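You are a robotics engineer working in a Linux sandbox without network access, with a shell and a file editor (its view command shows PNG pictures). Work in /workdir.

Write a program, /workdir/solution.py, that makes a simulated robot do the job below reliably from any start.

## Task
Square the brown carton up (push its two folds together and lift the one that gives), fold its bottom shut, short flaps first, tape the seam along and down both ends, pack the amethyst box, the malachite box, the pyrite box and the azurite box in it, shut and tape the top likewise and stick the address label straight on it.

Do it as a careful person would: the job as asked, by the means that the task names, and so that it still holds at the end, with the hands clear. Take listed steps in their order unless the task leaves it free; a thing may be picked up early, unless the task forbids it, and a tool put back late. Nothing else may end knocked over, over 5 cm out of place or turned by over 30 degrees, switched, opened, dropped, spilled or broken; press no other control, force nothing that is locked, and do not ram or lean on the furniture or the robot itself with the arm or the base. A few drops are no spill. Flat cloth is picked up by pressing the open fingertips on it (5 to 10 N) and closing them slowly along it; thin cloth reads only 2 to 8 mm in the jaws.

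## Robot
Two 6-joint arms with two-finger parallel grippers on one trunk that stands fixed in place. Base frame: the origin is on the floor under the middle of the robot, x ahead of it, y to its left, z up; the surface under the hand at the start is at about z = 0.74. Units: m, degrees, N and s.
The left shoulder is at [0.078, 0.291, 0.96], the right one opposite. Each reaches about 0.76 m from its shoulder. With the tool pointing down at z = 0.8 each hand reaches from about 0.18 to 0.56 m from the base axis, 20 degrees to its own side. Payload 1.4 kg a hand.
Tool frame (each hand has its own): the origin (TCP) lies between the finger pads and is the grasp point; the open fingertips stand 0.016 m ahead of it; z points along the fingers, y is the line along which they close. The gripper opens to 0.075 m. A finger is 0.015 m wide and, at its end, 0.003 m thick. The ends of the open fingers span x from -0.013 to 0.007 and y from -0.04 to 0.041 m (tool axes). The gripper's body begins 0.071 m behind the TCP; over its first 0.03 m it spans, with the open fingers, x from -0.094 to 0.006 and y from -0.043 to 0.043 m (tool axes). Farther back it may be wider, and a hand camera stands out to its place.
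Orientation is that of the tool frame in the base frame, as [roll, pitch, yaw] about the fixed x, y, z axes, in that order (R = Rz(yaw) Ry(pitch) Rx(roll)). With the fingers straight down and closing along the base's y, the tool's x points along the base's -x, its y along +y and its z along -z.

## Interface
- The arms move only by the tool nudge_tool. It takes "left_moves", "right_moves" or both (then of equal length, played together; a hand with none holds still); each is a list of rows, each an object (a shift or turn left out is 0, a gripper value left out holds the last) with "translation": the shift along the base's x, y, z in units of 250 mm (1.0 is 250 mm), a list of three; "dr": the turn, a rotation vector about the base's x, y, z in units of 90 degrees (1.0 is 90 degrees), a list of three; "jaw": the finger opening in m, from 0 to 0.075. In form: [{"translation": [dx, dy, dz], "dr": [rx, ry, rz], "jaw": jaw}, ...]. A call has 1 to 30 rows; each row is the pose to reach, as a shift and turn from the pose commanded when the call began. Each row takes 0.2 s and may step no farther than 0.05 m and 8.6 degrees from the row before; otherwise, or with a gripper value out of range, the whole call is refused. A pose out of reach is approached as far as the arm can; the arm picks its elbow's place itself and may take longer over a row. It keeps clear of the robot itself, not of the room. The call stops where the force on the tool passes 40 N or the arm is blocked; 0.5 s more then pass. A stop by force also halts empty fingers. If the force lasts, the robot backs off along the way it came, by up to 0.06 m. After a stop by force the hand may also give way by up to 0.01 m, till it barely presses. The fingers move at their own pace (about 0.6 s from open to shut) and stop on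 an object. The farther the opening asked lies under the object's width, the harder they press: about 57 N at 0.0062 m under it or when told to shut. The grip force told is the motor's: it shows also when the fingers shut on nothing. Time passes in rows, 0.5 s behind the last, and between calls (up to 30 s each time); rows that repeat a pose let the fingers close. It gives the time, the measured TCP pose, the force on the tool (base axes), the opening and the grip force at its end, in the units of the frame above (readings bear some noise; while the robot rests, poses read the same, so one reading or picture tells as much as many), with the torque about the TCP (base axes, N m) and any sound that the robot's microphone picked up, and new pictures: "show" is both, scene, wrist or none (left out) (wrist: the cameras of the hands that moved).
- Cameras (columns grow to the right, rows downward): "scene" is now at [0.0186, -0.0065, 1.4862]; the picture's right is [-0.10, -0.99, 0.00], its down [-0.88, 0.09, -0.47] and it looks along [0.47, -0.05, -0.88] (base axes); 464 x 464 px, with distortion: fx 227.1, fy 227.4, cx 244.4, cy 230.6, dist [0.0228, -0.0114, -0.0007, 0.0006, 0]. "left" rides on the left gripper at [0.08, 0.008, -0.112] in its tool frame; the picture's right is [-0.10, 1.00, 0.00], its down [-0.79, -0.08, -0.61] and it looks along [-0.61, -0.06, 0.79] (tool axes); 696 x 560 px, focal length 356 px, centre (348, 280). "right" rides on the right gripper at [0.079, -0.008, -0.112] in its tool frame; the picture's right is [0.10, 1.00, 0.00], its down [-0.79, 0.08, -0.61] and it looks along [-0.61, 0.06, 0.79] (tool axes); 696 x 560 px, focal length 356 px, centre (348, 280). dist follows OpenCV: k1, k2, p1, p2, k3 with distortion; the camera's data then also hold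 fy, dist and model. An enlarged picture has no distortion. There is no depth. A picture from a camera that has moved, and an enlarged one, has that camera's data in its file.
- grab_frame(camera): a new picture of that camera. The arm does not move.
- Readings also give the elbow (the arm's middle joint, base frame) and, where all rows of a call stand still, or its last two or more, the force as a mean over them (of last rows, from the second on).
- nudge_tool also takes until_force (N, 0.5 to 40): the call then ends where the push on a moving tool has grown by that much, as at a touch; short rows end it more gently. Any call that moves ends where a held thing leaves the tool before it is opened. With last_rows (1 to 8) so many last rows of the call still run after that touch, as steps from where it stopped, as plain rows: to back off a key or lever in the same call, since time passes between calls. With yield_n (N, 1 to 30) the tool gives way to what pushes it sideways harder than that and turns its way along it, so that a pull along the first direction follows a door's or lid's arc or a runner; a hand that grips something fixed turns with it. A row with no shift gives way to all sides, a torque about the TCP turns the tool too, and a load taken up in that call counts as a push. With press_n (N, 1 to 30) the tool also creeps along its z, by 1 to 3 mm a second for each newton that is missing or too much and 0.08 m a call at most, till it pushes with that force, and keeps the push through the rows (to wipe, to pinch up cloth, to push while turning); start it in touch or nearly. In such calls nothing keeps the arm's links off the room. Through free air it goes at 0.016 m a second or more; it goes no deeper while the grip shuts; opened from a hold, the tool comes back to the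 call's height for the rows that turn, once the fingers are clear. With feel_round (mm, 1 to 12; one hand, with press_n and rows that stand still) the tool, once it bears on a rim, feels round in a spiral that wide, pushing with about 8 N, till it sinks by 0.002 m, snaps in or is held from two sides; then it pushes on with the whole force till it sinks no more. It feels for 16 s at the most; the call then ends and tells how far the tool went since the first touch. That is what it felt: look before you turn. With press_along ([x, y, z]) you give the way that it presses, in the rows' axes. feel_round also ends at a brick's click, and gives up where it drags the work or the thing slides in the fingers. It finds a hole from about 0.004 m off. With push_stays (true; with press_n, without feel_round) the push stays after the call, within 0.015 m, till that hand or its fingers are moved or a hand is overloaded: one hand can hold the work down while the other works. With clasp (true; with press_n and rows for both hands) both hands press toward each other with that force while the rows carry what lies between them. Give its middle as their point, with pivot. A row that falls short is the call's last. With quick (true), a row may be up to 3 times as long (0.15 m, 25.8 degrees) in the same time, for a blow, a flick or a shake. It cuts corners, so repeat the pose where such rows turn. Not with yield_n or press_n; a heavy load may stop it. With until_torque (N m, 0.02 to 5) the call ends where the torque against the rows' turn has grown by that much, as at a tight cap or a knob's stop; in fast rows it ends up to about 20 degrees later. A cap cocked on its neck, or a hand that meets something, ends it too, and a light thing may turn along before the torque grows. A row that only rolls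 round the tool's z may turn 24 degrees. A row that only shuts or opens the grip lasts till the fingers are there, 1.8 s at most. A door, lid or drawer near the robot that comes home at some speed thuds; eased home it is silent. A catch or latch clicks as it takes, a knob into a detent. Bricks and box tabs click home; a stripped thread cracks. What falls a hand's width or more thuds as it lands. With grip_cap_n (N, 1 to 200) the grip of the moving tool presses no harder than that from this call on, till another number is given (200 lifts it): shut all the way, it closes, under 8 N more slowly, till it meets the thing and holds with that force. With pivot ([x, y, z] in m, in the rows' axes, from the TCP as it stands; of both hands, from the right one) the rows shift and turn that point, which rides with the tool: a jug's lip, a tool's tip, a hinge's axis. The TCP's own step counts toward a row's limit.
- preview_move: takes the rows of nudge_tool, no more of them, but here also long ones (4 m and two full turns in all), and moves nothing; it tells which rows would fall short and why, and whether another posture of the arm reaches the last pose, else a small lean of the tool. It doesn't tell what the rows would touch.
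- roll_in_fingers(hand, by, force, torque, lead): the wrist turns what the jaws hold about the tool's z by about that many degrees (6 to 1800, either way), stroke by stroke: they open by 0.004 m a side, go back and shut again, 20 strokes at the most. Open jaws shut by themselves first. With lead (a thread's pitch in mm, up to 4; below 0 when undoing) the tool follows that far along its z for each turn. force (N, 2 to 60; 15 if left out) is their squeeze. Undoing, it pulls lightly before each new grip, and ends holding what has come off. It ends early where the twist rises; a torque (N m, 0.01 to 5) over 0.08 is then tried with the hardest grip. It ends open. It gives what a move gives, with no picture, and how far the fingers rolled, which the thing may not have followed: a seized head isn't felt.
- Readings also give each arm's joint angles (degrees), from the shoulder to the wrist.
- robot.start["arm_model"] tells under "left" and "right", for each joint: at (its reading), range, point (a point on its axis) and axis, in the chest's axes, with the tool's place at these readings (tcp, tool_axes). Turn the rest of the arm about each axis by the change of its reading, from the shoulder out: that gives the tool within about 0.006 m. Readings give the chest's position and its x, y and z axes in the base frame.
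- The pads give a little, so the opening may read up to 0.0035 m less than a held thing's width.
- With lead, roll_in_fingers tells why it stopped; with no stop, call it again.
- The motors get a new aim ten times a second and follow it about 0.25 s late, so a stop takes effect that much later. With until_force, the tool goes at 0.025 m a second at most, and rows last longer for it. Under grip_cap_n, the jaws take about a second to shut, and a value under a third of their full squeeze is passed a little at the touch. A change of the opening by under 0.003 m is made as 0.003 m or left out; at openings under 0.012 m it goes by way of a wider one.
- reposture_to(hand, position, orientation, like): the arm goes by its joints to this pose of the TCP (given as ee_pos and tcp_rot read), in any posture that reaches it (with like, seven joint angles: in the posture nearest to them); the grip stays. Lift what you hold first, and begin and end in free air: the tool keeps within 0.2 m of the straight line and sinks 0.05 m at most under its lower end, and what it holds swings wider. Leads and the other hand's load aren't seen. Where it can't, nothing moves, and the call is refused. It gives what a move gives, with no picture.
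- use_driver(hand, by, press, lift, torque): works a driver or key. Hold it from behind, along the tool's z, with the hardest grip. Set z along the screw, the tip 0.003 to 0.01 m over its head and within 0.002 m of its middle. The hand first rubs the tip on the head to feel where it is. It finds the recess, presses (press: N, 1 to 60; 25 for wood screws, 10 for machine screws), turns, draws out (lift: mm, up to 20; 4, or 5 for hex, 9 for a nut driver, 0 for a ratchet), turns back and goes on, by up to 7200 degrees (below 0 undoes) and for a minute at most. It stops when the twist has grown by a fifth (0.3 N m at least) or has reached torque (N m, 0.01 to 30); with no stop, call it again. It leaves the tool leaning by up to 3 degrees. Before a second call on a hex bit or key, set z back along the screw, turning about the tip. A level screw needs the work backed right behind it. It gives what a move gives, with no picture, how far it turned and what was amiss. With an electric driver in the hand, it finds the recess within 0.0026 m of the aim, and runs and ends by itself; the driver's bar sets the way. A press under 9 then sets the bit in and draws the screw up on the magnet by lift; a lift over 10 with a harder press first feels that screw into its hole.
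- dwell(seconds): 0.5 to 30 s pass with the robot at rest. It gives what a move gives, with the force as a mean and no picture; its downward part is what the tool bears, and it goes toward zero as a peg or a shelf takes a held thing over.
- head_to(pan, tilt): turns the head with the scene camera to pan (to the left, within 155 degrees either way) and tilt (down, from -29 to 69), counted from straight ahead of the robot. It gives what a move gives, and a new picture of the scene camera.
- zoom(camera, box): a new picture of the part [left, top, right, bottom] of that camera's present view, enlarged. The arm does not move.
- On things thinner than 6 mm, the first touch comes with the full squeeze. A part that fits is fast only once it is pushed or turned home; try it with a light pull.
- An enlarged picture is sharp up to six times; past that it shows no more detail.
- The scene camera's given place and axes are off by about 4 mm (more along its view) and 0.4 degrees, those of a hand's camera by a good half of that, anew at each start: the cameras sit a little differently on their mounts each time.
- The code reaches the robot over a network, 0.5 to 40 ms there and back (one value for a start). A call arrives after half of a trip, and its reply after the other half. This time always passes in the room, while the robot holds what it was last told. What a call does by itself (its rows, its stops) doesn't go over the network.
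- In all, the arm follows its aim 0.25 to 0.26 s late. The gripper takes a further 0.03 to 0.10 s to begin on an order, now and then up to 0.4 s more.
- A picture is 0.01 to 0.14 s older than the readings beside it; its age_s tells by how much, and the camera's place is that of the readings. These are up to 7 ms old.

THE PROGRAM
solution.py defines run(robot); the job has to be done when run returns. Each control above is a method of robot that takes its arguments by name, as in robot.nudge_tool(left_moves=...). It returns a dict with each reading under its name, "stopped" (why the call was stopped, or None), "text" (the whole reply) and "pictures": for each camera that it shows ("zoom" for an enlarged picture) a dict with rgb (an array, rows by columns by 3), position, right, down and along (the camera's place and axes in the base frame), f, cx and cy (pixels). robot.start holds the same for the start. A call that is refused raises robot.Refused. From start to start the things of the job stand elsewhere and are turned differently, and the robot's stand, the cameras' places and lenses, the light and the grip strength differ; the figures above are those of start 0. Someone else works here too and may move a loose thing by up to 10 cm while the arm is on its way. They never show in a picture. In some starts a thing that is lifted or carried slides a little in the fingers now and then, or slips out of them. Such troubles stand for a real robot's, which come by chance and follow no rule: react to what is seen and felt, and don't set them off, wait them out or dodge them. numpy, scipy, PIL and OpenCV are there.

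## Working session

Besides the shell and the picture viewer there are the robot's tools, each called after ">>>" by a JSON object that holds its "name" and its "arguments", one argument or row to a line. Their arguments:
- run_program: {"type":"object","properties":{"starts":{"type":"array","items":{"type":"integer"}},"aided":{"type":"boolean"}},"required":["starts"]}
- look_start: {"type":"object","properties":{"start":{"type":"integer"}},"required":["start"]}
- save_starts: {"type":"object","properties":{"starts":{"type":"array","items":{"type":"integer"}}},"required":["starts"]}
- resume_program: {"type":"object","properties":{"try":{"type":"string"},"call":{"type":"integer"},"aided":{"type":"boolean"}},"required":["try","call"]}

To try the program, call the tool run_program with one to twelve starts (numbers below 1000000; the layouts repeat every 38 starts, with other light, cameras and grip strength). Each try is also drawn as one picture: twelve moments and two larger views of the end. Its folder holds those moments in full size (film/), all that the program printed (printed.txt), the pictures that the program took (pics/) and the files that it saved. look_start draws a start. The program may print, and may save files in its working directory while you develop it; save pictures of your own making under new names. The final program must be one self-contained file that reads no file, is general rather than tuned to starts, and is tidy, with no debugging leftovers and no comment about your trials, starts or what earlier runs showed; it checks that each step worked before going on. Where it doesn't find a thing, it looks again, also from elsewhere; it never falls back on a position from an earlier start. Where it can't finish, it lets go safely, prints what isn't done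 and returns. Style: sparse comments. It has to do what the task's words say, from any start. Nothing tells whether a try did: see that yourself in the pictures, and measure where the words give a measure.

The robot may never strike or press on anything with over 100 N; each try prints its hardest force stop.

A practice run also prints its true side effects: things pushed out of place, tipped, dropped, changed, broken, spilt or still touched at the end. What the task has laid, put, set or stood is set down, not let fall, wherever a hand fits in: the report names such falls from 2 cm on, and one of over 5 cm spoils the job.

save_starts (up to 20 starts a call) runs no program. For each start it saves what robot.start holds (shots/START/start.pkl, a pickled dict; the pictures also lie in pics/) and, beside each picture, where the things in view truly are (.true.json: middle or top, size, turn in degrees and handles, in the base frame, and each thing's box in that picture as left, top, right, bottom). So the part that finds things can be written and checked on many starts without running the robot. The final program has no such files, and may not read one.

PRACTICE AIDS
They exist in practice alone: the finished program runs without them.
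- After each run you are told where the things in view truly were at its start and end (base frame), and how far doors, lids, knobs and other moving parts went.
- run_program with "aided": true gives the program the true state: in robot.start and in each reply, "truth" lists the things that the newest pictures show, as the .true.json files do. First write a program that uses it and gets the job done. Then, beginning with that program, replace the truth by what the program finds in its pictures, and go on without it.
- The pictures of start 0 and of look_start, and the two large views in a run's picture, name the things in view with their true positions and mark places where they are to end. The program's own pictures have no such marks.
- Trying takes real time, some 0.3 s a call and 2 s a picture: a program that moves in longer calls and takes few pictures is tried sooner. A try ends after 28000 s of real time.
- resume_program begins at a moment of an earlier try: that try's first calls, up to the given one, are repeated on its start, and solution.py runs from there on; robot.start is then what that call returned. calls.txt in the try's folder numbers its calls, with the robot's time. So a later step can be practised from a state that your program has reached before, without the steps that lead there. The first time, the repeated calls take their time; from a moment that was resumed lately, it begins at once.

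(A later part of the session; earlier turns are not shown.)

```bash
cd /workdir && cat src/i_tape.py src/j_label.py src/z_run.py src/zz_dev.py
```

```text
# -------------------------------------------------------------------- tape

GUN_WEIGHT, GUN_BALANCE = UP * 4.5, vec(0.02, -0.005, -0.003)
GUN_BALLS = np.array([(*(ROLL + heading(a) * 0.028), 0.028) for a in range(0, 360, 60)]
                     + [(0.105, -0.025, 0, 0.028), (0.135, -0.04, 0, 0.028), (0.14, -0.005, 0, 0.028)]
                     + [(x, -0.017, 0, 0.015) for x in (-0.14, -0.11)])


@dataclass(frozen=True, eq=False)
class GunGrip:
    """Where the right hand holds the handle, and its axes, in those of the gun."""
    at: np.ndarray
    axes: np.ndarray

    def pose(self, bot, origin, G, jaw=None, push=None):
        """Without a push the table bears the gun."""
        P, R = origin + G @ self.at, G @ self.axes
        if push is None:
            return {'right': bot.pose('right', P, R, jaw, np.zeros(3))}
        torque = np.cross(G @ (ROLLER - self.at), push) + np.cross(G @ (GUN_BALANCE - self.at), GUN_WEIGHT)
        return {'right': bot.pose('right', P, R, jaw, np.zeros(3), push + GUN_WEIGHT, torque)}

    def over(self, bot, gun, up=0.0, jaw=None, held=False):
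        return self.pose(bot, gun.place(UP * (GUN_Z + up)), rot(UP, gun.yaw), jaw, np.zeros(3) if held else None)

    def reach(self, bot, gun):
        return least_room(self.over(bot, gun), self.over(bot, gun, 0.06), self.over(bot, gun, 0.05, held=True))

    def margin(self, job, gun):
        blocks = [TABLE_TOP, *gun.blocks()[1:], *job.blocks(job.gun)]
        return min(self.reach(job.bot, gun), 10, 1000 * gap(*job.bot.sweep(self.over(job.bot, gun, jaw=0.06)), blocks) + 12)

    def in_hand(self, point):
        return (point - self.at) @ self.axes


# The wrist can bring the gun to the carton only with the second grip, and it takes that only on a gun that points well to the left.
CARRYING = [GunGrip(vec(along, -0.017, 0), down(0, lean, side) @ rot(UP, turn)) for side in (0, 15, -15) for along in (-0.07, -0.09)
            for turn in (0, 180) for lean in (20, 8, 32, -4, 44, -16, -28)]
WORKING = GunGrip(vec(-0.055, -0.017, 0), down(0, 12) @ rot(UP, 180))


def take_gun(job, grip):
    bot = job.bot
    for _ in range(3):
        job.travel(grip.over(bot, job.gun, 0.06, 0.06))
        bot.settle('right')
        seen, score = fit(job.look_from('right'), job.gun, 0.022, 10, 0.012)
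        print('   gun', round(score, 2), mm(seen.centre - job.gun.centre), round(seen.yaw - job.gun.yaw))
        if score > 0.4:
            break
        job.look_round()
    else:
        raise Trouble('the tape gun does not stay put')
    bot.go(grip.over(bot, seen, 0.025))
    bot.settle('right')
    bot.go(grip.over(bot, seen), step=0.012)
    if abs(bot.grip('right', 0, rows=6, grip_cap_n=200) - 0.021) > 0.005:
        bot.grip('right', 0.06)
        raise Trouble('the tape gun is not in the fingers')
    job.gun, job.gun_grip = None, grip
    bot.load['right'] = (np.column_stack([grip.in_hand(GUN_BALLS[:, :3]), GUN_BALLS[:, 3]]),)
    bot.go(grip.over(bot, seen, 0.005, held=True), grip.over(bot, seen, 0.03, held=True), step=0.015)


def put_gun(job, there):
    bot, grip = job.bot, job.gun_grip
    job.travel(grip.over(bot, there, 0.03, held=True), pace=0.03)
    bot.go(grip.over(bot, there, 0.002, held=True), grip.over(bot, there), step=0.008)
    bot.load['right'] = ()
    job.gun, job.gun_grip = there, None
    bot.grip('right', 0.06)
    bot.go(grip.over(bot, there, 0.06), step=0.02)


def move_gun(job, there):
    """Where no grip serves both places, it turns the gun as far as one can and takes it anew."""
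    for _ in range(3):
        stops = [replace(there, yaw=there.yaw + part * wrap(job.gun.yaw - there.yaw)) for part in (0, 0.3, 0.5, 0.7, 0.9)]
        grips = [(grip.margin(job, job.gun), grip) for grip in CARRYING]
        for stop in stops:
            margin, grip = max(((min(margin, grip.margin(job, stop)), grip) for margin, grip in grips), key=lambda rated: rated[0])
            if margin > 2:
                break
        else:
            raise Trouble('the tape gun is out of reach')
        take_gun(job, grip)
        put_gun(job, stop)
        if stop is stops[0]:
            return
    raise Trouble('the tape gun cannot be brought round')


def gun_stand(job):
    """Where the gun lies between its uses."""
    def cost(gun):
        return (max(0, 12 - WORKING.reach(job.bot, gun)) + max(0, 12 - CARRYING[0].reach(job.bot, gun)) + 0.02 * gun.yaw
                + 200 * max(0, 0.26 - distance(job.spot, gun)) + 300 * max(0, job.table_from + 0.08 - gun.centre[0])
                + 300 * max(0, 0.07 - min(distance(gun.place(part), job.carton) for part in (ROLL, ROLLER)))
                + 10 * apart(gun.centre, job.gun_home.centre))
    return min((Gun(vec(x, y, 0), yaw) for x in np.arange(0.38, 0.57, 0.03) for y in np.arange(-0.53, -0.35, 0.03)
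                for yaw in (42, 50, 60)), key=cost)


def rolling(bot, carton, right, up, push=np.zeros(3), off=np.zeros(3)):
    """The gun head down, its roller at this place in the plane of the seam."""
    G = rot(carton.ahead, 5) @ np.column_stack([-UP, carton.right, -carton.ahead])
    return WORKING.pose(bot, carton.at(right, 0, up) + off - G @ ROLLER, G, push=push)


def holding(bot, carton, up, jaw, force):
    """The left hand with a finger on each long flap."""
    return {'left': bot.pose('left', carton.at(-0.01, 0, up), down(carton.yaw - 90, 40), jaw, vec(-0.003, 0, 0.015), force)}


def find_bias(job, pic, end, seen):
    """What the roller is off its reading: a light touch on the seam tells its height, and the picture the rest."""
    bot, heights = job.bot, []
    for up in np.arange(0.05, -0.03, -0.007):
        bot.go(rolling(bot, job.carton, 0.05, up, off=end - seen))
        heights.append(bot.point('right', WORKING.in_hand(ROLLER))[2])
        if len(heights) > 3 and heights[-3] - heights[-1] < 0.004:
            bot.go(rolling(bot, job.carton, 0.055, up + 0.04, off=end - seen))
            print('   touch', mm(np.array(heights) - job.carton.hinge))
            return end - pic.point(pic.pixel(seen), end[2] - heights[-1] + job.carton.hinge + CARD + ROLLER_RADIUS)
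    raise Trouble('the roller does not meet the carton')


def stroke(job):
    """Rolls out to the right end, then up its wall and along the seam past the middle."""
    bot = job.bot
    wall, top = LENGTH / 2 + 0.0025 + ROLLER_RADIUS, CARD + ROLLER_RADIUS
    job.travel(rolling(bot, job.carton, 0.21, 0.05), pace=0.03)
    job.see_carton()
    bot.go(rolling(bot, job.carton, 0.17, -0.03))
    end = bot.point('right', WORKING.in_hand(ROLLER + UP * 0.025))
    pic = job.look(end, 0.2)
    seen = find_roller(pic, end)
    if seen is None:
        raise Trouble('the roller of the tape gun is not to be seen')

    job.travel(holding(bot, job.carton, 0.08, 0.075, np.zeros(3)))
    bot.settle('left')
    bot.go(*[holding(bot, job.carton, up, jaw, -UP * force) for up, jaw, force in
             ((0.04, 0.075, 0), (0.034, 0.062, 6), (0.024, 0.048, 11), (0.012, 0.038, 13), (0.002, 0.036, 17))], step=0.008, hold=1)
    job.see_carton(flaps=SHUT)
    carton, lag = job.carton, np.zeros(3)
    bot.go(rolling(bot, carton, 0.16, 0.055))
    bias = find_bias(job, pic, end, seen)
    print('   roller', mm(end - seen), mm(bias))

    def miss(right, up):
        return carton.at(right, 0, up) + bias - bot.point('right', WORKING.in_hand(ROLLER))

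    def gun(right, up, inward=0.0, downward=0.0):
        return rolling(bot, carton, right, up, -carton.right * inward - UP * downward, bias + lag)

    def both(right, up, inward=0.0, downward=0.0):
        return {**gun(right, up, inward, downward), **holding(bot, carton, 0.002, 0.036, carton.right * inward - UP * 17)}

    def bring(right, up):
        for _ in range(3):
            bot.go(both(right, up), step=0.015)
            if np.linalg.norm(miss(right, up)) < 0.005:
                break
            lag[:] = np.clip(lag + miss(right, up), -0.03, 0.03)
        if np.linalg.norm(miss(right, up)) > 0.018:
            raise Trouble('the tape gun is held up')
        lag[:] = carton.ahead * (lag @ carton.ahead)

    def set_on(right):
        bring(right, top + 0.014)
        bot.go(both(right, top), both(right, top, 0, 7), step=0.008, hold=1)
    set_on(0.07)
    bot.go(both(0.112, top, 0, 7), both(wall + 0.012, 0, 0, 2), step=0.006)
    bring(wall + 0.015, -0.046)
    bot.go(both(wall, -0.046), both(wall, -0.046, 6.5), step=0.008, hold=1)
    bot.go(both(wall, -0.002, 6.5), step=0.005, hold=1)
    bot.go(both(wall + 0.004, 0), both(wall, top + 0.024), step=0.01)
    set_on(0.08)
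    bot.go(both(0.03, top, 1, 7.5), step=0.006)
    bot.go(holding(bot, carton, 0.004, 0.036, -UP * 8), holding(bot, carton, 0.01, 0.036, np.zeros(3)),
           holding(bot, carton, 0.04, 0.036, np.zeros(3)), step=0.015)
    job.park('left')
    bot.go(gun(-0.045, top, 0, 7.5), step=0.006)
    bot.go(gun(-0.04, top), gun(-0.02, top + 0.04), step=0.012)
    bot.go(gun(0.2, 0.06))


def end_is_taped(job):
    bot, carton = job.bot, job.carton
    job.travel({'right': bot.pose('right', carton.at(0.115, 0, 0.045), down(carton.yaw + 90, 25), 0.075)})
    bot.settle('right')
    close = job.look_from('right')
    job.park()
    pic = job.see_carton()
    return wall_is_taped(close, job.carton) and seam_is_taped(pic, job.carton, np.arange(-0.01, 0.096, 0.015))


def tape_end(job):
    stand = gun_stand(job)
    straighten(job)
    job.park('left')
    if job.gun.differs(stand, 0.04, 20) or WORKING.reach(job.bot, job.gun) < 3:
        move_gun(job, stand)
    take_gun(job, WORKING)
    stroke(job)
    put_gun(job, stand)
    if not end_is_taped(job):
        raise Trouble('the tape did not take')


def return_gun(job):
    job.gun = job.find('tape gun', find_gun, job.gun, 0.4)
    if job.gun.differs(job.gun_home, 0.02, 10):
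        move_gun(job, job.gun_home)
        job.park()
        job.gun = job.find('tape gun', find_gun, job.gun, 0.4)
    if job.gun.differs(job.gun_home, 0.03, 18):
        raise Trouble('the tape gun is not back in its place')


# ------------------------------------------------------------------- label

PEELING = ((0.014, -0.004), (0, 0.005), (-0.02, 0.012), (-0.045, 0.03), (-0.075, 0.06), (-0.095, 0.1))
LAYING = ((0.02, 0.085), (0.022, 0.07), (0.012, 0.05), (0.004, 0.03), (0, 0.012), (0, 0.006))


def pinching(bot, P, yaw, flip, jaw):
    """The left hand slanting down to P with one finger over the other; flip tells which."""
    return {'left': bot.pose('left', P, frame(heading(yaw) * cos(36) - UP * sin(36), -UP * flip), jaw, vec(-0.003, 0, 0.016))}


def at_label(bot, label, flip, inward, up=0.0, jaw=None):
    return pinching(bot, label.place((inward - LABEL[0] / 2, 0, LABEL_Z + up)), label.yaw, flip, jaw)


def label_place(job, carton, right=0.0, up=0.0):
    """A point over the label's place, between the seam and the carton's front wall."""
    return carton.at(right, 0.02 * job.label_side, up + 0.002)


def laying(job, carton, flip, right, up, jaw=None, twist=0.0):
    return pinching(job.bot, label_place(job, carton, right - 0.037, up), carton.yaw - 90 - twist, flip, jaw)


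def pressing(job, carton, right, up, force=0.0):
    return {'right': job.bot.pose('right', label_place(job, carton, right, up), down(carton.yaw / 2, 10, 25), 0, force=-UP * force)}


def plan_label(job):
    """Where the carton should stand, and the flip of the hand, so that the label can be both taken and laid."""
    bot, others = job.bot, job.blocks(job.carton) + job.gun_home.blocks()
    taking = {flip: [at_label(bot, job.label, flip, *where)['left'] for where in ((-0.035, 0.03, 0.03), (-0.025, 0.005, 0.03), (0.028, -0.019, 0.03), *PEELING)]
              for flip in (1, -1)}
    reach = {flip: min(room('left', pose) for pose in poses) for flip, poses in taking.items()}
    swept = {flip: bot.sweep(*({'left': pose} for pose in poses)) for flip, poses in taking.items()}

    def margin(carton, flip):
        least = min(reach[flip], 1000 * gap(*swept[flip], carton.blocks()) - 6)
        if least < -8:
            return least
        goals = [laying(job, carton, flip, *where, twist=twist) for where in (LAYING[0], (-0.08, 0.06)) for twist in (-5, 5)]
        least = min(least, least_room(*goals, pressing(job, carton, 0.035, 0.035), pressing(job, carton, -0.04, 0.035)))
        if carton is job.carton or least < 0:
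            return least
        clasp = Clasp(carton.middle, carton.yaw, best_pitch(bot, job.carton, carton))
        return min(least, clasp.reach(bot), 1000 * gap(*bot.sweep(clasp.goal(bot, out=0.03)), others),
                   1000 * gap(level(carton.centre, 0.78)[None], 0.13, others))
    places = [replace(job.carton, centre=job.spot + vec(x, y, 0), yaw=yaw) for x in np.arange(-0.03, 0.1, 0.03)
              for y in np.arange(0, -0.14, -0.025) for yaw in (0, 20, 30) if job.spot[0] + x > job.table_from + 0.08]
    places.sort(key=lambda carton: apart(carton.centre, job.spot) + carton.yaw / 600)
    rated = []
    for plan in itertools.product([job.carton, *places], (1, -1)):
        rated.append((margin(*plan), plan))
        if rated[-1][0] >= min(7, max(reach.values())):
            break
    return max(rated, key=lambda r: r[0])[1]


def take_label(job):
    bot = job.bot

    def at(label, *where):
        return at_label(bot, label, job.label_flip, *where)
    for _ in range(3):
        job.park()
        job.label = job.find('label', find_label, job.label, 0.35)
        there, job.label_flip = plan_label(job)
        print('   plan', mm(there.centre), round(there.yaw), job.label_flip)
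        if there is not job.carton:
            job.spot = level(there.centre)
            straighten(job, there.yaw, 5)
            job.park()
        job.travel(at(job.label, -0.035, 0.03, 0.03))
        bot.go(at(job.label, -0.025, 0.005))
        bot.settle('left')
        seen, score = fit(job.look_from('left'), job.label, 0.018, 10, 0.014)
        print('   label', round(score, 2), mm(seen.centre - job.label.centre), round(seen.yaw - job.label.yaw))
        if score > 0.5:
            break
    else:
        raise Trouble('the label does not stay put')
    bot.go(at(seen, -0.014, 0.01))
    bot.settle('left')
    bot.go(at(seen, 0.028, -0.019), step=0.008, hold=1)
    bot.grip('left', 0, rows=6, grip_cap_n=200)
    job.label_state = 'held'
    bot.go(*[at(seen, *where) for where in PEELING], step=0.01)


def lay_label(job):
    """Lays it along the seam; the right hand presses it on before the left lets go."""
    bot, twist = job.bot, 0.0

    def lay(right, up, jaw=None):
        return laying(job, job.carton, job.label_flip, right, up, jaw, twist)
    job.travel(lay(0.02, 0.09), pace=0.025)
    bot.settle('left')
    job.see_carton()
    job.travel(lay(*LAYING[0]))
    bot.settle('left')
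    seen = held_label_twist(job.look(job.carton.at(0, 0, 0.05), 0.3), bot.point('left'), job.carton.yaw - 90)
    if seen is None:
        job.label_state = 'on its feeder'
        raise Trouble('the label is not in the fingers')
    # With the other flip the gripper hides a part of that edge.
    twist = np.clip(seen, -5, 5) * (job.label_flip > 0)
    print('   twist', round(seen, 1))
    bot.go(*[lay(*where) for where in LAYING[1:]], step=0.008)
    job.label_state = 'laid'
    press_label(job, 0.035)
    bot.go(lay(0, 0.008, 0.01), hold=3)
    bot.go(lay(-0.04, 0.012), step=0.006)
    bot.go(lay(-0.08, 0.06))


def press_label(job, right):
    job.bot.go({'right': job.bot.shifted('right', UP * 0.05)})
    job.travel(pressing(job, job.carton, right, 0.035))
    job.bot.go(pressing(job, job.carton, right, 0.004), pressing(job, job.carton, right, 0, 5), step=0.012)


def stick_label(job):
    if job.label_state == 'on its feeder':
        take_label(job)
    if job.label_state == 'held':
        lay_label(job)
    job.park('left')
    for right in (0, -0.04):
        press_label(job, right)
    job.bot.go({'right': job.bot.shifted('right', UP * 0.07)})
    job.park()
    label = find_label([job.see_carton()], job.carton.hinge + 0.003)
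    print('   stuck', label and (mm(label.centre - job.carton.centre), round(label.yaw - job.carton.yaw)))
    if label is None or apart(label.centre, label_place(job, job.carton)) > 0.035 or abs(wrap(label.yaw - job.carton.yaw + 90, 180)) > 10:
        raise Trouble('the label is not straight on the carton')


# --------------------------------------------------------------------- run

def try_to(action, *arguments):
    try:
        action(*arguments)
    except Trouble as trouble:
        print(trouble)


def draw_back(job, hand):
    """Takes the push off a hand and brings it clear of the work; it keeps a load."""
    bot = job.bot
    has_gun = hand == 'right' and job.gun_grip is not None
    p, R = bot.read(hand)
    p = p + UP * (0.035 if has_gun else 0.005)
    bot.go({hand: (p, R, None)}, step=0.01)
    if not bot.load[hand] and 0.001 < bot.width(hand) < 0.066 and (hand, job.label_state) != ('left', 'held'):
        bot.grip(hand, np.clip(bot.width(hand) + 0.012, 0.03, 0.075))
    for way in (UP * 0.06,) if has_gun else (R[:, 2] * -0.05, UP * 0.04):
        if p[2] < 1.0 and room(hand, (p + way, R)) > 2:
            p = p + way
            bot.go({hand: (p, R, None)}, step=0.012)


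def let_go_safely(job):
    """Sets down what the hands still hold, and parks them."""
    bot = job.bot
    for hand in HANDS:
        if bot.width(hand) < 0.012:
            bot.load[hand] = ()
    if not bot.load['right']:
        job.gun_grip = None
    for hand in HANDS:
        try_to(draw_back, job, hand)
    for hand in HANDS:
        if hand == 'right' and job.gun_grip is not None:
            try_to(put_gun, job, gun_stand(job))
        elif bot.load[hand]:
            try_to(put_box, job, *job.held_box)
    try_to(job.park)
    try_to(bot.settle, *(hand for hand in HANDS if not bot.load[hand]))


def recover(job):
    let_go_safely(job)
    if job.spot is not None:
        if job.carton.stance != 'flat' or job.others:
            job.recognise()
        job.look_round()


SHUTTING = (('fold the short flaps', fold_short_flaps), ('fold the long flaps', fold_long_flaps), ('tape one end', tape_end),
            ('turn the carton round', turn_round), ('tape the other end', tape_end))
STEPS = (('find the things', survey), ('find the fingertips', calibrate), ('square the carton up', square_up),
         ('stand it bottom up', stand_up), *((f'{what} (bottom)', step) for what, step in SHUTTING),
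         ('turn it upright', turn_upright), ('pack the boxes', pack), *((f'{what} (top)', step) for what, step in SHUTTING),
         ('stick the label on', stick_label), ('put the tape gun back', return_gun))


def carry_out(job, what, step):
    for job.attempt in range(5):
        try:
            if job.attempt:
                recover(job)
            step(job)
            return True
        except Trouble as trouble:
            print(f'{what}: {trouble}')
    return False


def run(robot):
    job = Job(robot)
    for done, (what, step) in enumerate(STEPS):
        if not carry_out(job, what, step):
            let_go_safely(job)
            if job.gun is not None and job.gun_home is not None and step is not return_gun:
                try_to(return_gun, job)
                let_go_safely(job)
            print('Not done: ' + '; '.join(what for what, _ in STEPS[done:]))
            return
    print('All done.')


import pickle, glob, builtins, traceback, os
np.set_printoptions(precision=3, suppress=True, linewidth=200)
def log(*a):
    with open('log.txt', 'a') as f: builtins.print(*a, file=f)
print = log
KNOWN = {}
def truth(b):
    d = {t['name'].replace('brown carton', 'C'): t for t in b.now.get('truth') or []}; KNOWN.update(d); return d
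def tcarton(d):
    for a, c in (('C', 'C back wall'), ('C left wall', 'C right wall'), ('C left top flap', 'C right top flap'), ('C left bottom flap', 'C right bottom flap'), ('C front top flap', 'C back top flap'), ('C front bottom flap', 'C back bottom flap')):
        if a in d and c in d: k = 'pivot' if 'flap' in a else 'centre'; return (vec(*d[a][k]) + vec(*d[c][k])) / 2
def tstate(b):
    d = truth(b); m = tcarton(d); s = '' if m is None else 'C' + mm(m)
    if 'C' in d: s += f" y{d['C']['yaw']:.0f} t{d['C']['tilt']}"
    g = lambda n: f"{d[n]['now']:.0f}" if n in d else '?'
    s += ' W' + g('C left wall')
    for e in ('bottom', 'top'): s += f' {e[0].upper()}' + '/'.join(g(f'C {w} {e} flap') for w in ('left', 'right', 'front', 'back'))
    return s
def inside(b):
    d = truth(b)
    if 'C inside' not in KNOWN: return '?'
    c = KNOWN['C inside']; P = vec(*c.get('centre', c.get('top'))); yaw = wrap(c['yaw'] - 90, 180)
    return ' '.join(f"{n[:3]}{mm((rot(UP, -yaw) @ (vec(*d[n + ' box']['centre']) - level(P))) * vec(1, -1, 1))}y{wrap(d[n + ' box']['yaw'] - yaw, 180):.0f}" for n in BOXES if n + ' box' in d and apart(d[n + ' box']['centre'], P) < 0.12)
def mm(v): return '[' + ' '.join(f'{x*1000:.0f}' for x in v) + ']'
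def caller():
    return '<'.join(f.name for f in traceback.extract_stack()[::-1] if f.name[0] not in '<_' and f.name not in ('caller', 'go', 'play', 'run', 'look', 'attempt', 'carry_out'))[:48]
def rollpos(b):
    if JOB.gun_grip is not WORKING: return ''
    c = JOB.carton; d = b.point('right', WORKING.in_hand(ROLLER)) - c.at(); return 'R' + mm((d @ c.right, d @ c.ahead, d[2]))
_play = Bot.play
def _p(self, paths, slack=1.0, **o):
    for h, path in paths.items():
        w = min(path, key=lambda p: room(h, p))
        if room(h, w) < 1.5: log('   !! reach', caller(), h, round(room(h, w)), np.round(joints(h, w[0], w[1])[0]))
    try: _play(self, paths, slack, **o)
    finally:
        with open('moves.txt', 'a') as f: builtins.print(f"{self.now['t']:.0f}", caller()[:30], *[f"{h[0]}{mm(self.point(h))} e{mm(self.read(h)[0]-self.aim[h][0])} w{self.width(h)*1000:.0f}" for h in paths], rollpos(self), tstate(self), self.now.pop('sound', ''), file=f)
Bot.play = _p
_Pic = Picture.__init__
def _pi(self, data, shade=None): _Pic(self, data, shade); self.data = data
Picture.__init__ = _pi
SHOTS = []
def _keep(job, pic, kind):
    os.makedirs('looks', exist_ok=True); b = job.bot
    n = f"looks/{b.now['t']:07.1f}_{len(SHOTS):03d}.pkl"; SHOTS.append(n)
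    pickle.dump(dict(data=pic.data, shade=pic.shade, who=caller(), kind=kind, now={k: v for k, v in b.now.items() if k not in ('pictures', 'text')},
                     offset={h: v.copy() for h, v in b.offset.items()}, things=freeze(dict(carton=job.carton, gun=job.gun, label=job.label, **job.boxes))), open(n, 'wb'))
    return pic
def freeze(o):
    if isinstance(o, Thing): return ('THING', type(o).__name__, dict(o.__dict__))
    if isinstance(o, Picture): return ('PIC', o.data)
    if isinstance(o, dict): return {k: freeze(v) for k, v in o.items()}
    return o
def thaw(o):
    if isinstance(o, tuple) and len(o) and isinstance(o[0], str) and o[0] == 'THING': return globals()[o[1]](**{k: v for k, v in o[2].items() if k != 'front'})
    if isinstance(o, tuple) and len(o) and isinstance(o[0], str) and o[0] == 'PIC': return Picture(o[1])
    if isinstance(o, dict): return {k: thaw(v) for k, v in o.items()}
    return o
_look, _lookf, _see = Job.look, Job.look_from, Job.see_carton
Job.look = lambda self, *a: _keep(self, _look(self, *a), 'scene')
Job.look_from = lambda self, h: _keep(self, _lookf(self, h), h)
_fc = fit_carton
def fit_carton(pic, guess, wide):
    r, sc = _fc(pic, guess, wide); b = JOB.bot; m = tcarton(truth(b))
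    e = '' if r is None or m is None else mm((r.centre + KNOWN.get('cam', 0) - m)[:2])
    log(f"  {b.now['t']:.0f} see {caller()[11:].replace('see_carton<', '')[:26]}", r and f'{r.stance[:2]}{mm(r.centre[:2])} y{r.yaw:.0f} s{r.skew:.0f}', f'sc{sc:.2f} err{e}', tstate(b))
    return r, sc
def _key(b): return (round(b.now['t'], 1), *b.now['left_ee_pos'], *b.now['right_ee_pos'])
def run(robot):
    global JOB
    job = JOB = Job(robot); b = job.bot; first = 0
    if b.now['t'] > 1:
        for fn in sorted(glob.glob('/workdir/runs/*/ck_*.pkl'))[::-1]:
            ck = pickle.load(open(fn, 'rb'))
            if abs(ck['key'][0] - b.now['t']) < 0.35 and np.allclose(ck['key'][1:], _key(b)[1:], atol=0.0012):
                job.__dict__.update(thaw(ck['job'])); b.__dict__.update(ck['bot']); KNOWN.update(ck['known']); first = ck['i']; log('resumed', fn); break
        else: log('NO CHECKPOINT'); return
    for i, (what, step) in enumerate(STEPS):
        if i < first: continue
        pickle.dump(dict(key=_key(b), i=i, known=KNOWN, job=freeze({k: v for k, v in job.__dict__.items() if k not in ('robot', 'bot', 'held_box')}),
                         bot={k: v for k, v in b.__dict__.items() if k not in ('robot', 'now')}), open(f'ck_{i:02d}.pkl', 'wb'))
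        if i >= LAST: break
        log(f"== {i} {step.__name__} t={b.now['t']}")
        try:
            if not carry_out(job, '  TROUBLE', step): let_go_safely(job); raise Trouble('gave up')
        except Exception as e:
            log('FAILED', repr(e) if isinstance(e, Trouble) else traceback.format_exc()[-900:]); log(tstate(b)); job.look((0.42, -0.1, 0.8), 0.8); return
        if i == 0 and b.now.get('truth'):
            d = truth(b); es = [vec(*d[n + ' box']['centre']) - k.centre for n, k in job.boxes.items() if n + ' box' in d]
            KNOWN['cam'] = level(np.mean(es, axis=0)) if es else np.zeros(3)
            if CHEAT:
                for h in HANDS: b.offset[h] = KNOWN['cam'].copy()
            log('  cam', mm(KNOWN['cam'][:2]), 'flat', mm(job.carton.centre[:2]), round(job.carton.yaw), job.carton.turned, 'spot', mm(job.spot[:2]), 'edge', round(job.table_from, 2), 'gun', mm(job.gun.centre[:2]), round(job.gun.yaw))
        if step is calibrate: log('  offsets', *[mm(b.offset[h]) for h in HANDS])
    log('end', b.now['t'], tstate(b))
LAST = 99; CHEAT = False
```

```bash
cd /workdir && cat src/f_open.py
```

```text
# ------------------------------------------------------ opening the carton

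class Folds:
    """Fingertips at both folds of the flat carton.

    It only gives to a push between its two layers. At the fold that stays, closed tips on the table meet that
    height; at the other, the hand leans with its fingers a little apart, one on the table and one at the fold.
    """
    JAW = 0.012

    def __init__(self, bot, carton, along, lean=26):
        self.bot, self.carton, self.along, self.lean = bot, carton, along, lean
        self.stay, self.lift = ('right', 'left') if carton.turned else ('left', 'right')
        self.side = SIDE[self.stay]
        self.across = carton.right * self.side
        self.foot = carton.place((along, 0, TABLE)) - self.across * 0.175
        self.at = {self.stay: vec(-0.003, -0.003 * self.side, 0.016), self.lift: vec(-0.003, (self.JAW / 2 + 0.003) * self.side, 0.016)}
        self.floor = {self.stay: 0.003, self.lift: 0.008}

    def points(self, angle, out=0.0):
        fold = self.foot + self.across * (0.21 + 0.14 * cos(angle) + out) + UP * 0.14 * sin(angle)
        return {self.stay: self.foot - self.across * out + UP * self.floor[self.stay], self.lift: fold + UP * self.floor[self.lift]}

    def pose(self, hand, P, side, force):
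        return self.bot.pose(hand, P, down(self.carton.yaw, 0, -side * SIDE[hand]), self.JAW * (hand == self.lift), self.at[hand], force)

    def goal(self, angle, force=0.0, out=0.0, up=0.0, bear=0.0):
        P = self.points(angle, out)
        push = unit(P[self.stay] - P[self.lift]) * force - UP * bear * 0.6 * (angle == 0)
        return {self.stay: self.pose(self.stay, P[self.stay] + UP * up, np.interp(angle, (30, 80), (26, 34)), self.across * force - UP * bear),
                self.lift: self.pose(self.lift, P[self.lift] + UP * up, self.lean, push)}

    def corner(self, angle, force, up=0.0):
        """The lifting hand alone, bearing down on its fold once that is past square."""
        push = -(UP + self.across * 0.35 * (angle < 125)) * force
        return {self.lift: self.pose(self.lift, self.points(angle)[self.lift] + UP * up, np.interp(angle, (92, 125), (self.lean, 12)), push)}

    def span(self):
        return np.linalg.norm(self.bot.point('left', self.at['left']) - self.bot.point('right', self.at['right']))

    def reach(self):
        return least_room(self.goal(0, out=0.02, up=0.04), self.goal(0, 8, bear=5), self.goal(6, 21, bear=5), self.goal(92, 4),
                          self.goal(92, out=0.025, up=0.02), self.corner(120, 6), self.corner(138, 6))


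def between(a, b, t):
    return replace(a, centre=a.centre + (b.centre - a.centre) * t, yaw=a.yaw + (b.yaw - a.yaw) * t)


def opened(flat):
    return replace(flat, centre=flat.centre + flat.right * (0.07 if flat.turned else -0.07), stance='lying')


def plan_folds(job):
    """Where the flat is best opened, and the balls that fill the room which this takes."""
    bot, flat, stand = job.bot, job.carton, gun_stand(job)
    side = -1 if flat.turned else 1
    ideal = job.spot + vec(0.02, -0.03 - 0.07 * side, 0)
    rim = dots(rectangle(0.118, 0.177, TABLE + 0.005), 0.025)[0]
    leaning = np.array([(x, (0.18 + d) * side, TABLE + d) for x in np.linspace(-0.118, 0.118, 9) for d in (0.015, 0.033, 0.055, 0.075)])

    def rate(there, along):
        folds = Folds(bot, there, along)
        clasp = Clasp(opened(there).middle, there.yaw, -22 if there.centre[0] < 0.36 else -10).goal(bot, out=0.025, up=0.03)
        card = np.vstack([between(flat, there, t).place(rim) for t in (0.35, 0.7, 1)] + [there.place(leaning)])
        middles, radii = bot.sweep(folds.goal(0, out=0.02))
        balls = np.vstack([middles, card]), np.r_[radii, np.full(len(card), -0.006)]
        reach = min(folds.reach(), least_room(clasp) + 4)
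        label, gun, aside = (300 * max(0, 0.016 - gap(*balls, thing.blocks())) for thing in (job.label, job.gun, stand))
        cost = (sum(gap(*balls, box.blocks()) < 0.012 for box in job.boxes.values())
                + label + min(gun, 1.2 + aside) + 0.3 * max(0, 10 - reach) + max(0, 4 - reach)
                + 100 * max(0, job.table_from + 0.07 - min(there.centre[0], folds.foot[0] + 0.045))
                + 4 * apart(there.centre, ideal) + 0.01 * abs(there.yaw) + 3 * abs(along) + 0.4 * (there is not flat)
                + 12 * max(0, 0.36 - there.centre[0]))
        return cost, folds, balls
    places = [flat] + [replace(flat, centre=ideal + vec(x, y, 0), yaw=yaw) for x in np.arange(-0.08, 0.061, 0.02)
                       for y in np.arange(-0.1, 0.101, 0.02) for yaw in (-12, 0, 12)]
    return min((rate(there, along) for there in places for along in (-0.035, 0)), key=lambda r: r[0])[1:]


def on_flat(bot, flat, force=np.zeros(3), up=0.0):
    """Closed fingertips on top of the flat carton."""
    goal = {}
    for h, s in SIDE.items():
        P = flat.place((-0.03, 0.075 * s, TABLE + 0.013 + up))
        more = np.clip((apart(P, (0.06, 0.3 * s)) - 0.45) * 8, 0, 1)
        lean = np.interp(P[0], (0.29, 0.38), (-12, 8)) + 12 * more
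        goal[h] = bot.pose(h, P, down(0, lean, -(22 + 6 * more) * s), 0, vec(0, 0, 0.016), force)
    return goal


def slide_flat(job, there):
    bot, flat = job.bot, job.carton
    job.travel(on_flat(bot, flat, up=0.03))
    bot.settle(*HANDS)
    press = -UP * 4
    drag = press + (there.centre - flat.centre) / max(apart(there.centre, flat.centre), 0.02) * 3.5
    bot.go(on_flat(bot, flat), on_flat(bot, flat, press), step=0.008)
    bot.go(*[on_flat(bot, between(flat, there, t), drag) for t in np.linspace(0, 1, 5)], step=0.01)
    bot.go(on_flat(bot, there, press / 2), on_flat(bot, there), on_flat(bot, there, up=0.04), step=0.01)
    job.carton = there


def come_to_folds(job):
    """Makes room, slides the flat to its place and brings the hands over its folds."""
    for _ in range(5):
        folds, balls = plan_folds(job)
        if gap(*balls, job.gun.blocks()) < min(0.012, gap(*balls, gun_stand(job).blocks()) - 0.004):
            move_gun(job, gun_stand(job))
            job.look_round()
        if clear_boxes(job, balls):
            continue
        for _ in range(3):
            if job.carton.differs(folds.carton, 0.009, 4):
                slide_flat(job, folds.carton)
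            job.travel(folds.goal(0, out=0.02, up=0.06))
            job.bot.settle(*HANDS)
            job.carton, score = fit(job.look(level(job.carton.centre, 0.76), 0.55), job.carton, 0.04, 10)
            if score < 0.42 or not job.carton.differs(folds.carton, 0.011, 5):
                break
        if score >= 0.42 and job.boxes_stay():
            return Folds(job.bot, job.carton, folds.along, (26, 24, 28, 22, 27)[job.attempt % 5])
        job.look_round()
    raise Trouble('there is no room to open the carton')


def push_open(job):
    bot, folds = job.bot, come_to_folds(job)
    stay, lift = folds.stay, folds.lift

    def give_up(why, *angles):
        bot.go(*[folds.goal(a, 6, bear=2) for a in angles], folds.goal(0), folds.goal(0, out=0.015), step=0.012)
        raise Trouble(why)
    bot.go(folds.goal(0, out=0.02, up=0.012), hold=1)
    bot.go(folds.goal(0, out=0.02, up=-0.008), step=0.007)
    felt = {h: bot.point(h, folds.at[h])[2] - TABLE for h in HANDS}
    if any(felt[h] > folds.floor[h] + 0.007 + 0.002 * job.attempt for h in HANDS):
        raise Trouble('something lies under the fingers')
    folds.floor = felt
    bot.go(folds.goal(0, 2, bear=2.5), folds.goal(0, 5, bear=3), folds.goal(0, 8, bear=5), step=0.008)
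    flat = folds.span()
    for angle, force, bear in ((5, 14, 5), (6, 20 + min(job.attempt, 3), 5), (16, 17, 4), (30, 12, 3), (45, 8, 2)):
        if folds.span() < 0.312 - 0.0005 * angle:
            give_up('a finger slipped off its fold')
        bot.go(folds.goal(angle, force, bear=bear), step=0.012, turn=4)
    if flat - folds.span() < 0.012:
        give_up('the carton did not open', 30, 15, 0)
    bot.go(*[folds.goal(angle, force, bear=2) for angle, force in ((60, 6), (75, 5), (92, 4))], step=0.012, turn=4)
    job.expect(opened(job.carton))

    # Leaned well past square for a while, the creases spring back to square.
    corner = folds.corner
    bot.go(corner(94, 9), step=0.01, hold=2)
    bot.go({stay: folds.goal(92, out=0.012)[stay]}, {stay: folds.goal(92, out=0.025, up=0.05)[stay]})
    job.park(stay)
    bot.go(corner(105, 8), corner(120, 6), corner(132, 6), corner(138, 6), step=0.012)
    bot.wait(10)
    bot.go(corner(125, 3), corner(110, 0, 0.002), corner(95, 0, 0.004), corner(85, 0, 0.008), corner(80, 0, 0.05), step=0.012)


def square_up(job):
    if job.carton.stance == 'flat':
        push_open(job)
    job.park()
    job.see_carton()


@dataclass(frozen=True, eq=False)
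class Clasp:
    """Closed fingertips on both end walls.

    pitch turns the hands about the line between them. The right one is set off by askew and the left one
    against it, so that their push shears the carton.
    """
    point: np.ndarray
    yaw: float
    pitch: float = 0.0
    askew: tuple = (0, 0, 0)

    def goal(self, bot, force=0.0, out=0.0, up=0.0, bear=0.0):
        goal, turn = {}, rot(UP, self.yaw)
        for h, s in SIDE.items():
            P = self.point + turn @ (EY * (LENGTH / 2 + 0.0025 + out) - self.askew) * s + UP * up
            goal[h] = bot.pose(h, P, turn @ rot(EY, self.pitch) @ down(0, 0, -32 * s), 0, vec(0, -0.003 * s, 0.015),
                               turn @ EY * -s * force + UP * bear)
        return goal

    def reach(self, bot):
        return least_room(self.goal(bot, out=0.035, up=0.03), self.goal(bot, out=0.025), self.goal(bot, 3.5))


def best_pitch(bot, *cartons):
    return max((-14, -6, -22, 2, 10), key=lambda pitch: min(8, *(Clasp(each.middle, each.yaw, pitch).reach(bot) for each in cartons)))


def take_by_ends(job, grip, force, **how):
    """Clasps the carton at a point that is counted from its middle."""
    def clasp():
        return Clasp(job.carton.middle + rot(UP, job.carton.yaw) @ grip, job.carton.yaw, **how)
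    bot = job.bot
    job.hover(lambda: clasp().goal(bot, out=0.025), 0.03)
    bot.go(clasp().goal(bot, out=0.02))
    bot.settle(*HANDS)
    bot.go(clasp().goal(bot), clasp().goal(bot, force), step=0.008)
    return clasp()


def let_go(bot, clasp):
    bot.go(clasp.goal(bot), clasp.goal(bot, out=0.025), step=0.01)
    bot.go(clasp.goal(bot, out=0.035, up=0.03))


def slide(job, moved, askew=(0, 0, 0)):
    pitch = best_pitch(job.bot, job.carton, moved)
    take_by_ends(job, np.zeros(3), 3, pitch=pitch, askew=askew)
    job.expect(moved)
    there = Clasp(moved.middle, moved.yaw, pitch, askew)
    job.bot.go(there.goal(job.bot, 3), step=0.01, turn=3)
    let_go(job.bot, there)
    job.see_carton()


@dataclass(frozen=True, eq=False)
class Raising:
    """The left hand, come aslant, on the upper flap at the near end of the lying carton, which it stands up there."""
    lying: Carton
    there: Carton
    aslant: float
    LEAD = 25

    def stage(self, angle, up):
        """The carton's middle and turn. Up to the hand's own lead it rises on its edge; from there on it hangs free."""
        corner = vec(self.there.middle[2] - TABLE, 0, -(WIDTH + CARD) / 2)
        t = max(0, (angle - self.LEAD) / (90 - self.LEAD))
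        tipped = self.lying.middle + rot(UP, self.lying.yaw) @ (corner - rot(EY, min(angle, self.LEAD)) @ corner)
        middle = level(tipped + (self.there.middle - tipped) * t, TABLE - (rot(EY, angle) @ corner)[2] + 0.02 + up)
        return middle, rot(UP, self.lying.yaw * (1 - t))

    def goal(self, bot, angle, up=0.0, back=0.0, jaw=None):
        middle, turn = self.stage(angle, up)
        R = turn @ rot(EY, max(angle, self.LEAD)) @ frame(heading(self.aslant), UP)
        return {'left': bot.pose('left', middle + turn @ rot(EY, angle) @ vec(-0.088, 0.025, WIDTH / 2) - R[:, 2] * back, R, jaw)}

    def reach(self, bot):
        return least_room(self.goal(bot, 0, 0, 0.075, 0.07), self.goal(bot, 0, -0.012, 0, 0.07), self.goal(bot, 92, 0.016))

    def clearance(self, blocks):
        """How far the far end keeps from the blocks on its way; hanging, it trails the hand."""
        rim = np.array([(self.there.middle[2] - TABLE, y, z) for y in np.linspace(-0.108, 0.108, 9) for z in np.linspace(-0.073, 0.073, 7)])
        stages = [(angle, *self.stage(angle, -0.005)) for angle in (0, 25, 45, 60, 75, 90)]
        return gap(np.vstack([middle + rim @ (turn @ rot(EY, angle)).T + EX * 0.025 * (angle > 45) for angle, middle, turn in stages]), 0, blocks)


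def best_raising(job, lying, stance):
    there = replace(lying, centre=job.spot, yaw=0, skew=0, stance=stance, flaps=UNFOLDED if stance == 'upright' else lying.flaps)
    return max((Raising(lying, there, aslant) for aslant in (-45, -51, -57)), key=lambda raising: min(raising.reach(job.bot), 12))


def lying_place(job):
    """Where the carton can lie clear of the other things, and be stood up again."""
    rim, others = dots(rectangle(0.118, 0.108, LABEL_Z) + rectangle(0.118, 0.108, 0.76), 0.02)[0], job.blocks(job.carton)

    def cost(lying):
        raising = best_raising(job, lying, 'bottom up')
        return (0.5 * max(0, 3 - raising.reach(job.bot)) + 20 * apart(lying.centre, job.spot + EX * 0.025)
                + 300 * max(0, 0.015 - min(gap(lying.place(rim), 0, others), raising.clearance(others) + 0.005))
                + 300 * max(0, job.table_from + 0.135 - lying.centre[0]))
    return min((replace(job.carton, centre=job.spot + vec(x, y, 0), yaw=0, skew=0, stance='lying')
                for x in (0.015, 0.025, 0.035, 0.045, 0.055) for y in (0, -0.02, -0.04, -0.06)), key=cost)


def lay_down(job):
    """Tips the standing carton ahead on to its far wall.

    The wrists turn just as fast as it rises on its edge, so it is all one whether it turns with them or swings between
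    the fingertips.
    """
    bot, force, there = job.bot, 3.5, replace(lying_place(job), turned=False)
    grip = vec(-0.028, 0, -0.007 if job.carton.flaps[NEAR] > 45 else 0.004)
    end = there.middle + rot(EY, 90) @ grip
    edge = level(there.middle - EX * (WALL / 2 + FLAP), TABLE)

    def arc(angle):
        return edge + rot(EY, angle - 90) @ (end - edge)

    def utmost(point, yaw, pitches):
        fine = [p for p in pitches if least_room(Clasp(point, yaw, p).goal(bot, out=0.03, up=0.03)) > 4]
        return fine[0] if fine else pitches[-1]
    first = utmost(job.carton.middle + rot(UP, job.carton.yaw) @ grip, job.carton.yaw, np.arange(-39, -10, 3))
    turn = min(57, utmost(end, 0, np.arange(21, 0, -3)) - first)
    start = take_by_ends(job, grip, force, pitch=first)
    # With its heavy end swinging under, the shut carton may go all the way round.
    job.expect(there, *[replace(there, stance='upright', flaps=UNFOLDED)] * (there.flaps[NEAR] > 45))
    rise = [Clasp(level(start.point + (arc(46) - start.point) * t, arc(min(turn * t, 42))[2] + 0.01), start.yaw * (1 - t), first + turn * t)
            for t in np.linspace(0, 1, 9)[1:]]
    bot.go(*[clasp.goal(bot, force, bear=0.25) for clasp in rise], step=0.008, turn=4)
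    roll = [Clasp(P, 0, first + turn) for P in (arc(46), arc(58), arc(72) - UP * 0.003, end + UP * 0.018, end - vec(0.025, 0, 0.003))]
    for clasp in roll:
        bot.go(clasp.goal(bot, force, bear=-0.5), step=0.008)
    let_go(bot, roll[-1])
    job.recognise()
    if job.carton.stance == 'bottom up':
        raise Trouble('the carton did not tip over')


def raise_up(job, stance):
    """Stands the lying carton on its far end."""
    bot, lead = job.bot, Raising.LEAD
    raising = best_raising(job, job.carton, stance)
    if (raising.reach(bot) < 2 or raising.clearance(job.blocks(job.carton)) < 0.005) and job.carton.differs(lying_place(job), 0.012, 6):
        slide(job, lying_place(job))
        job.park('right')
        raising = best_raising(job, job.carton, stance)
    job.hover(lambda: replace(raising, lying=job.carton).goal(bot, 0, 0, 0.075, 0.07), 0)
    hold = functools.partial(replace(raising, lying=job.carton).goal, bot)
    bot.go(hold(0, -0.008, 0.05))
    bot.settle('left')
    bot.go(hold(0, -0.012), step=0.012)
    bot.grip('left', 0, rows=7, grip_cap_n=9)
    job.expect(raising.there)
    bot.go(hold(lead / 3), hold(lead * 2 / 3), hold(lead), step=0.008)
    if not 0.0005 < bot.grip('left', 0, grip_cap_n=30) < 0.008:
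        raise Trouble('the flap is not in the fingers')
    for angles in ((lead, 40, 50), (60, 70), (80,)):
        bot.go(*[hold(a, 0.016) for a in angles], step=0.01, turn=4)
    bot.go(hold(92, 0.006), hold(90, -0.018), step=0.006, turn=4, hold=1)
    bot.go(hold(90, -0.018, jaw=0.03), hold=3)
    bot.go(hold(90, -0.012, 0.065), step=0.012)
    job.recognise()
    if job.carton.stance == 'lying':
        raise Trouble('the carton does not stand')


def stand_up(job):
    """A carton that lay with its bottom away from the robot needs two more quarter turns."""
    while job.carton.stance == 'lying' or job.carton.turned:
        if job.carton.stance == 'lying':
            raise_up(job, 'bottom up')
        else:
            lay_down(job)
    straighten(job)


def turn_upright(job):
    if job.carton.stance == 'bottom up':
        straighten(job)
        lay_down(job)
    if job.carton.stance == 'lying':
        raise_up(job, 'upright')


def straighten(job, yaw=0.0, within=7.0):
    """Slides the standing carton back to the work spot, and square, where it has drifted."""
    for _ in range(3):
        skew = job.carton.skew
        if not job.carton.differs(Thing(job.spot, yaw), 0.018, within) and -5 < skew < 12:
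            return
        askew = EX * (0.018 if skew < -3 else 0.005 * (job.carton.stance == 'bottom up' and skew < 6))
        slide(job, replace(job.carton, centre=job.spot, yaw=yaw, skew=0), askew)


def cheeks(bot, M, yaw, force=0.0, out=0.0):
    """Closed fingertips on both long walls, for any yaw from 0 to -180."""
    def through(*values):
        return np.interp(-yaw, (0, 90, 180), values)
    more = max(0, M[0] - 0.39) * 250
    axes = {'left': down(through(0, -10, 0), through(22, 18, 25 + more), through(-33, -35, -47)),
            'right': down(0, through(5 + more, 10, 22), 33)}
    return {h: bot.pose(h, M - heading(yaw) * SIDE[h] * (WIDTH / 2 + 0.008 + out) - UP * 0.018, axes[h], 0,
                        force=heading(yaw) * SIDE[h] * force) for h in HANDS}


def turn_round(job):
    """Turns the shut carton till its taped end is on the left."""
    bot = job.bot

    def taped_yaw():
        pic = job.see_carton()
        return job.carton.yaw - 180 * (not seam_is_taped(pic, job.carton, (0.07, 0.09)))
    if job.attempt and wrap(taped_yaw() + 90) < -50:
        return straighten(job)
    yaw = wrap(taped_yaw() + 90) - 90 if job.attempt else job.carton.yaw
    job.hover(lambda: cheeks(bot, job.carton.at(), yaw + wrap(job.carton.yaw - yaw, 180), out=0.025), 0.045)
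    M, yaw = job.carton.at(), yaw + wrap(job.carton.yaw - yaw, 180)
    there = level(job.spot, M[2])
    bot.go(cheeks(bot, M, yaw, out=0.025))
    bot.settle(*HANDS)
    job.carton = replace(job.carton, yaw=90)
    job.expect(replace(job.carton, centre=job.spot, yaw=2))
    bot.go(cheeks(bot, M, yaw), cheeks(bot, M, yaw, 3), step=0.012)
    bot.go(*[cheeks(bot, M + (there - M) * t, yaw + (-196 - yaw) * t, 3) for t in np.linspace(0, 1, 30)[1:]], turn=7)
    free = cheeks(bot, there, -196, out=0.02)
    bot.go(free, {h: raised(pose, 0.045) for h, pose in free.items()}, step=0.015)
    job.park()
    job.recognise()
    if abs(wrap(taped_yaw() + 180)) > 40:
        raise Trouble('the carton did not turn round')
    straighten(job)
```

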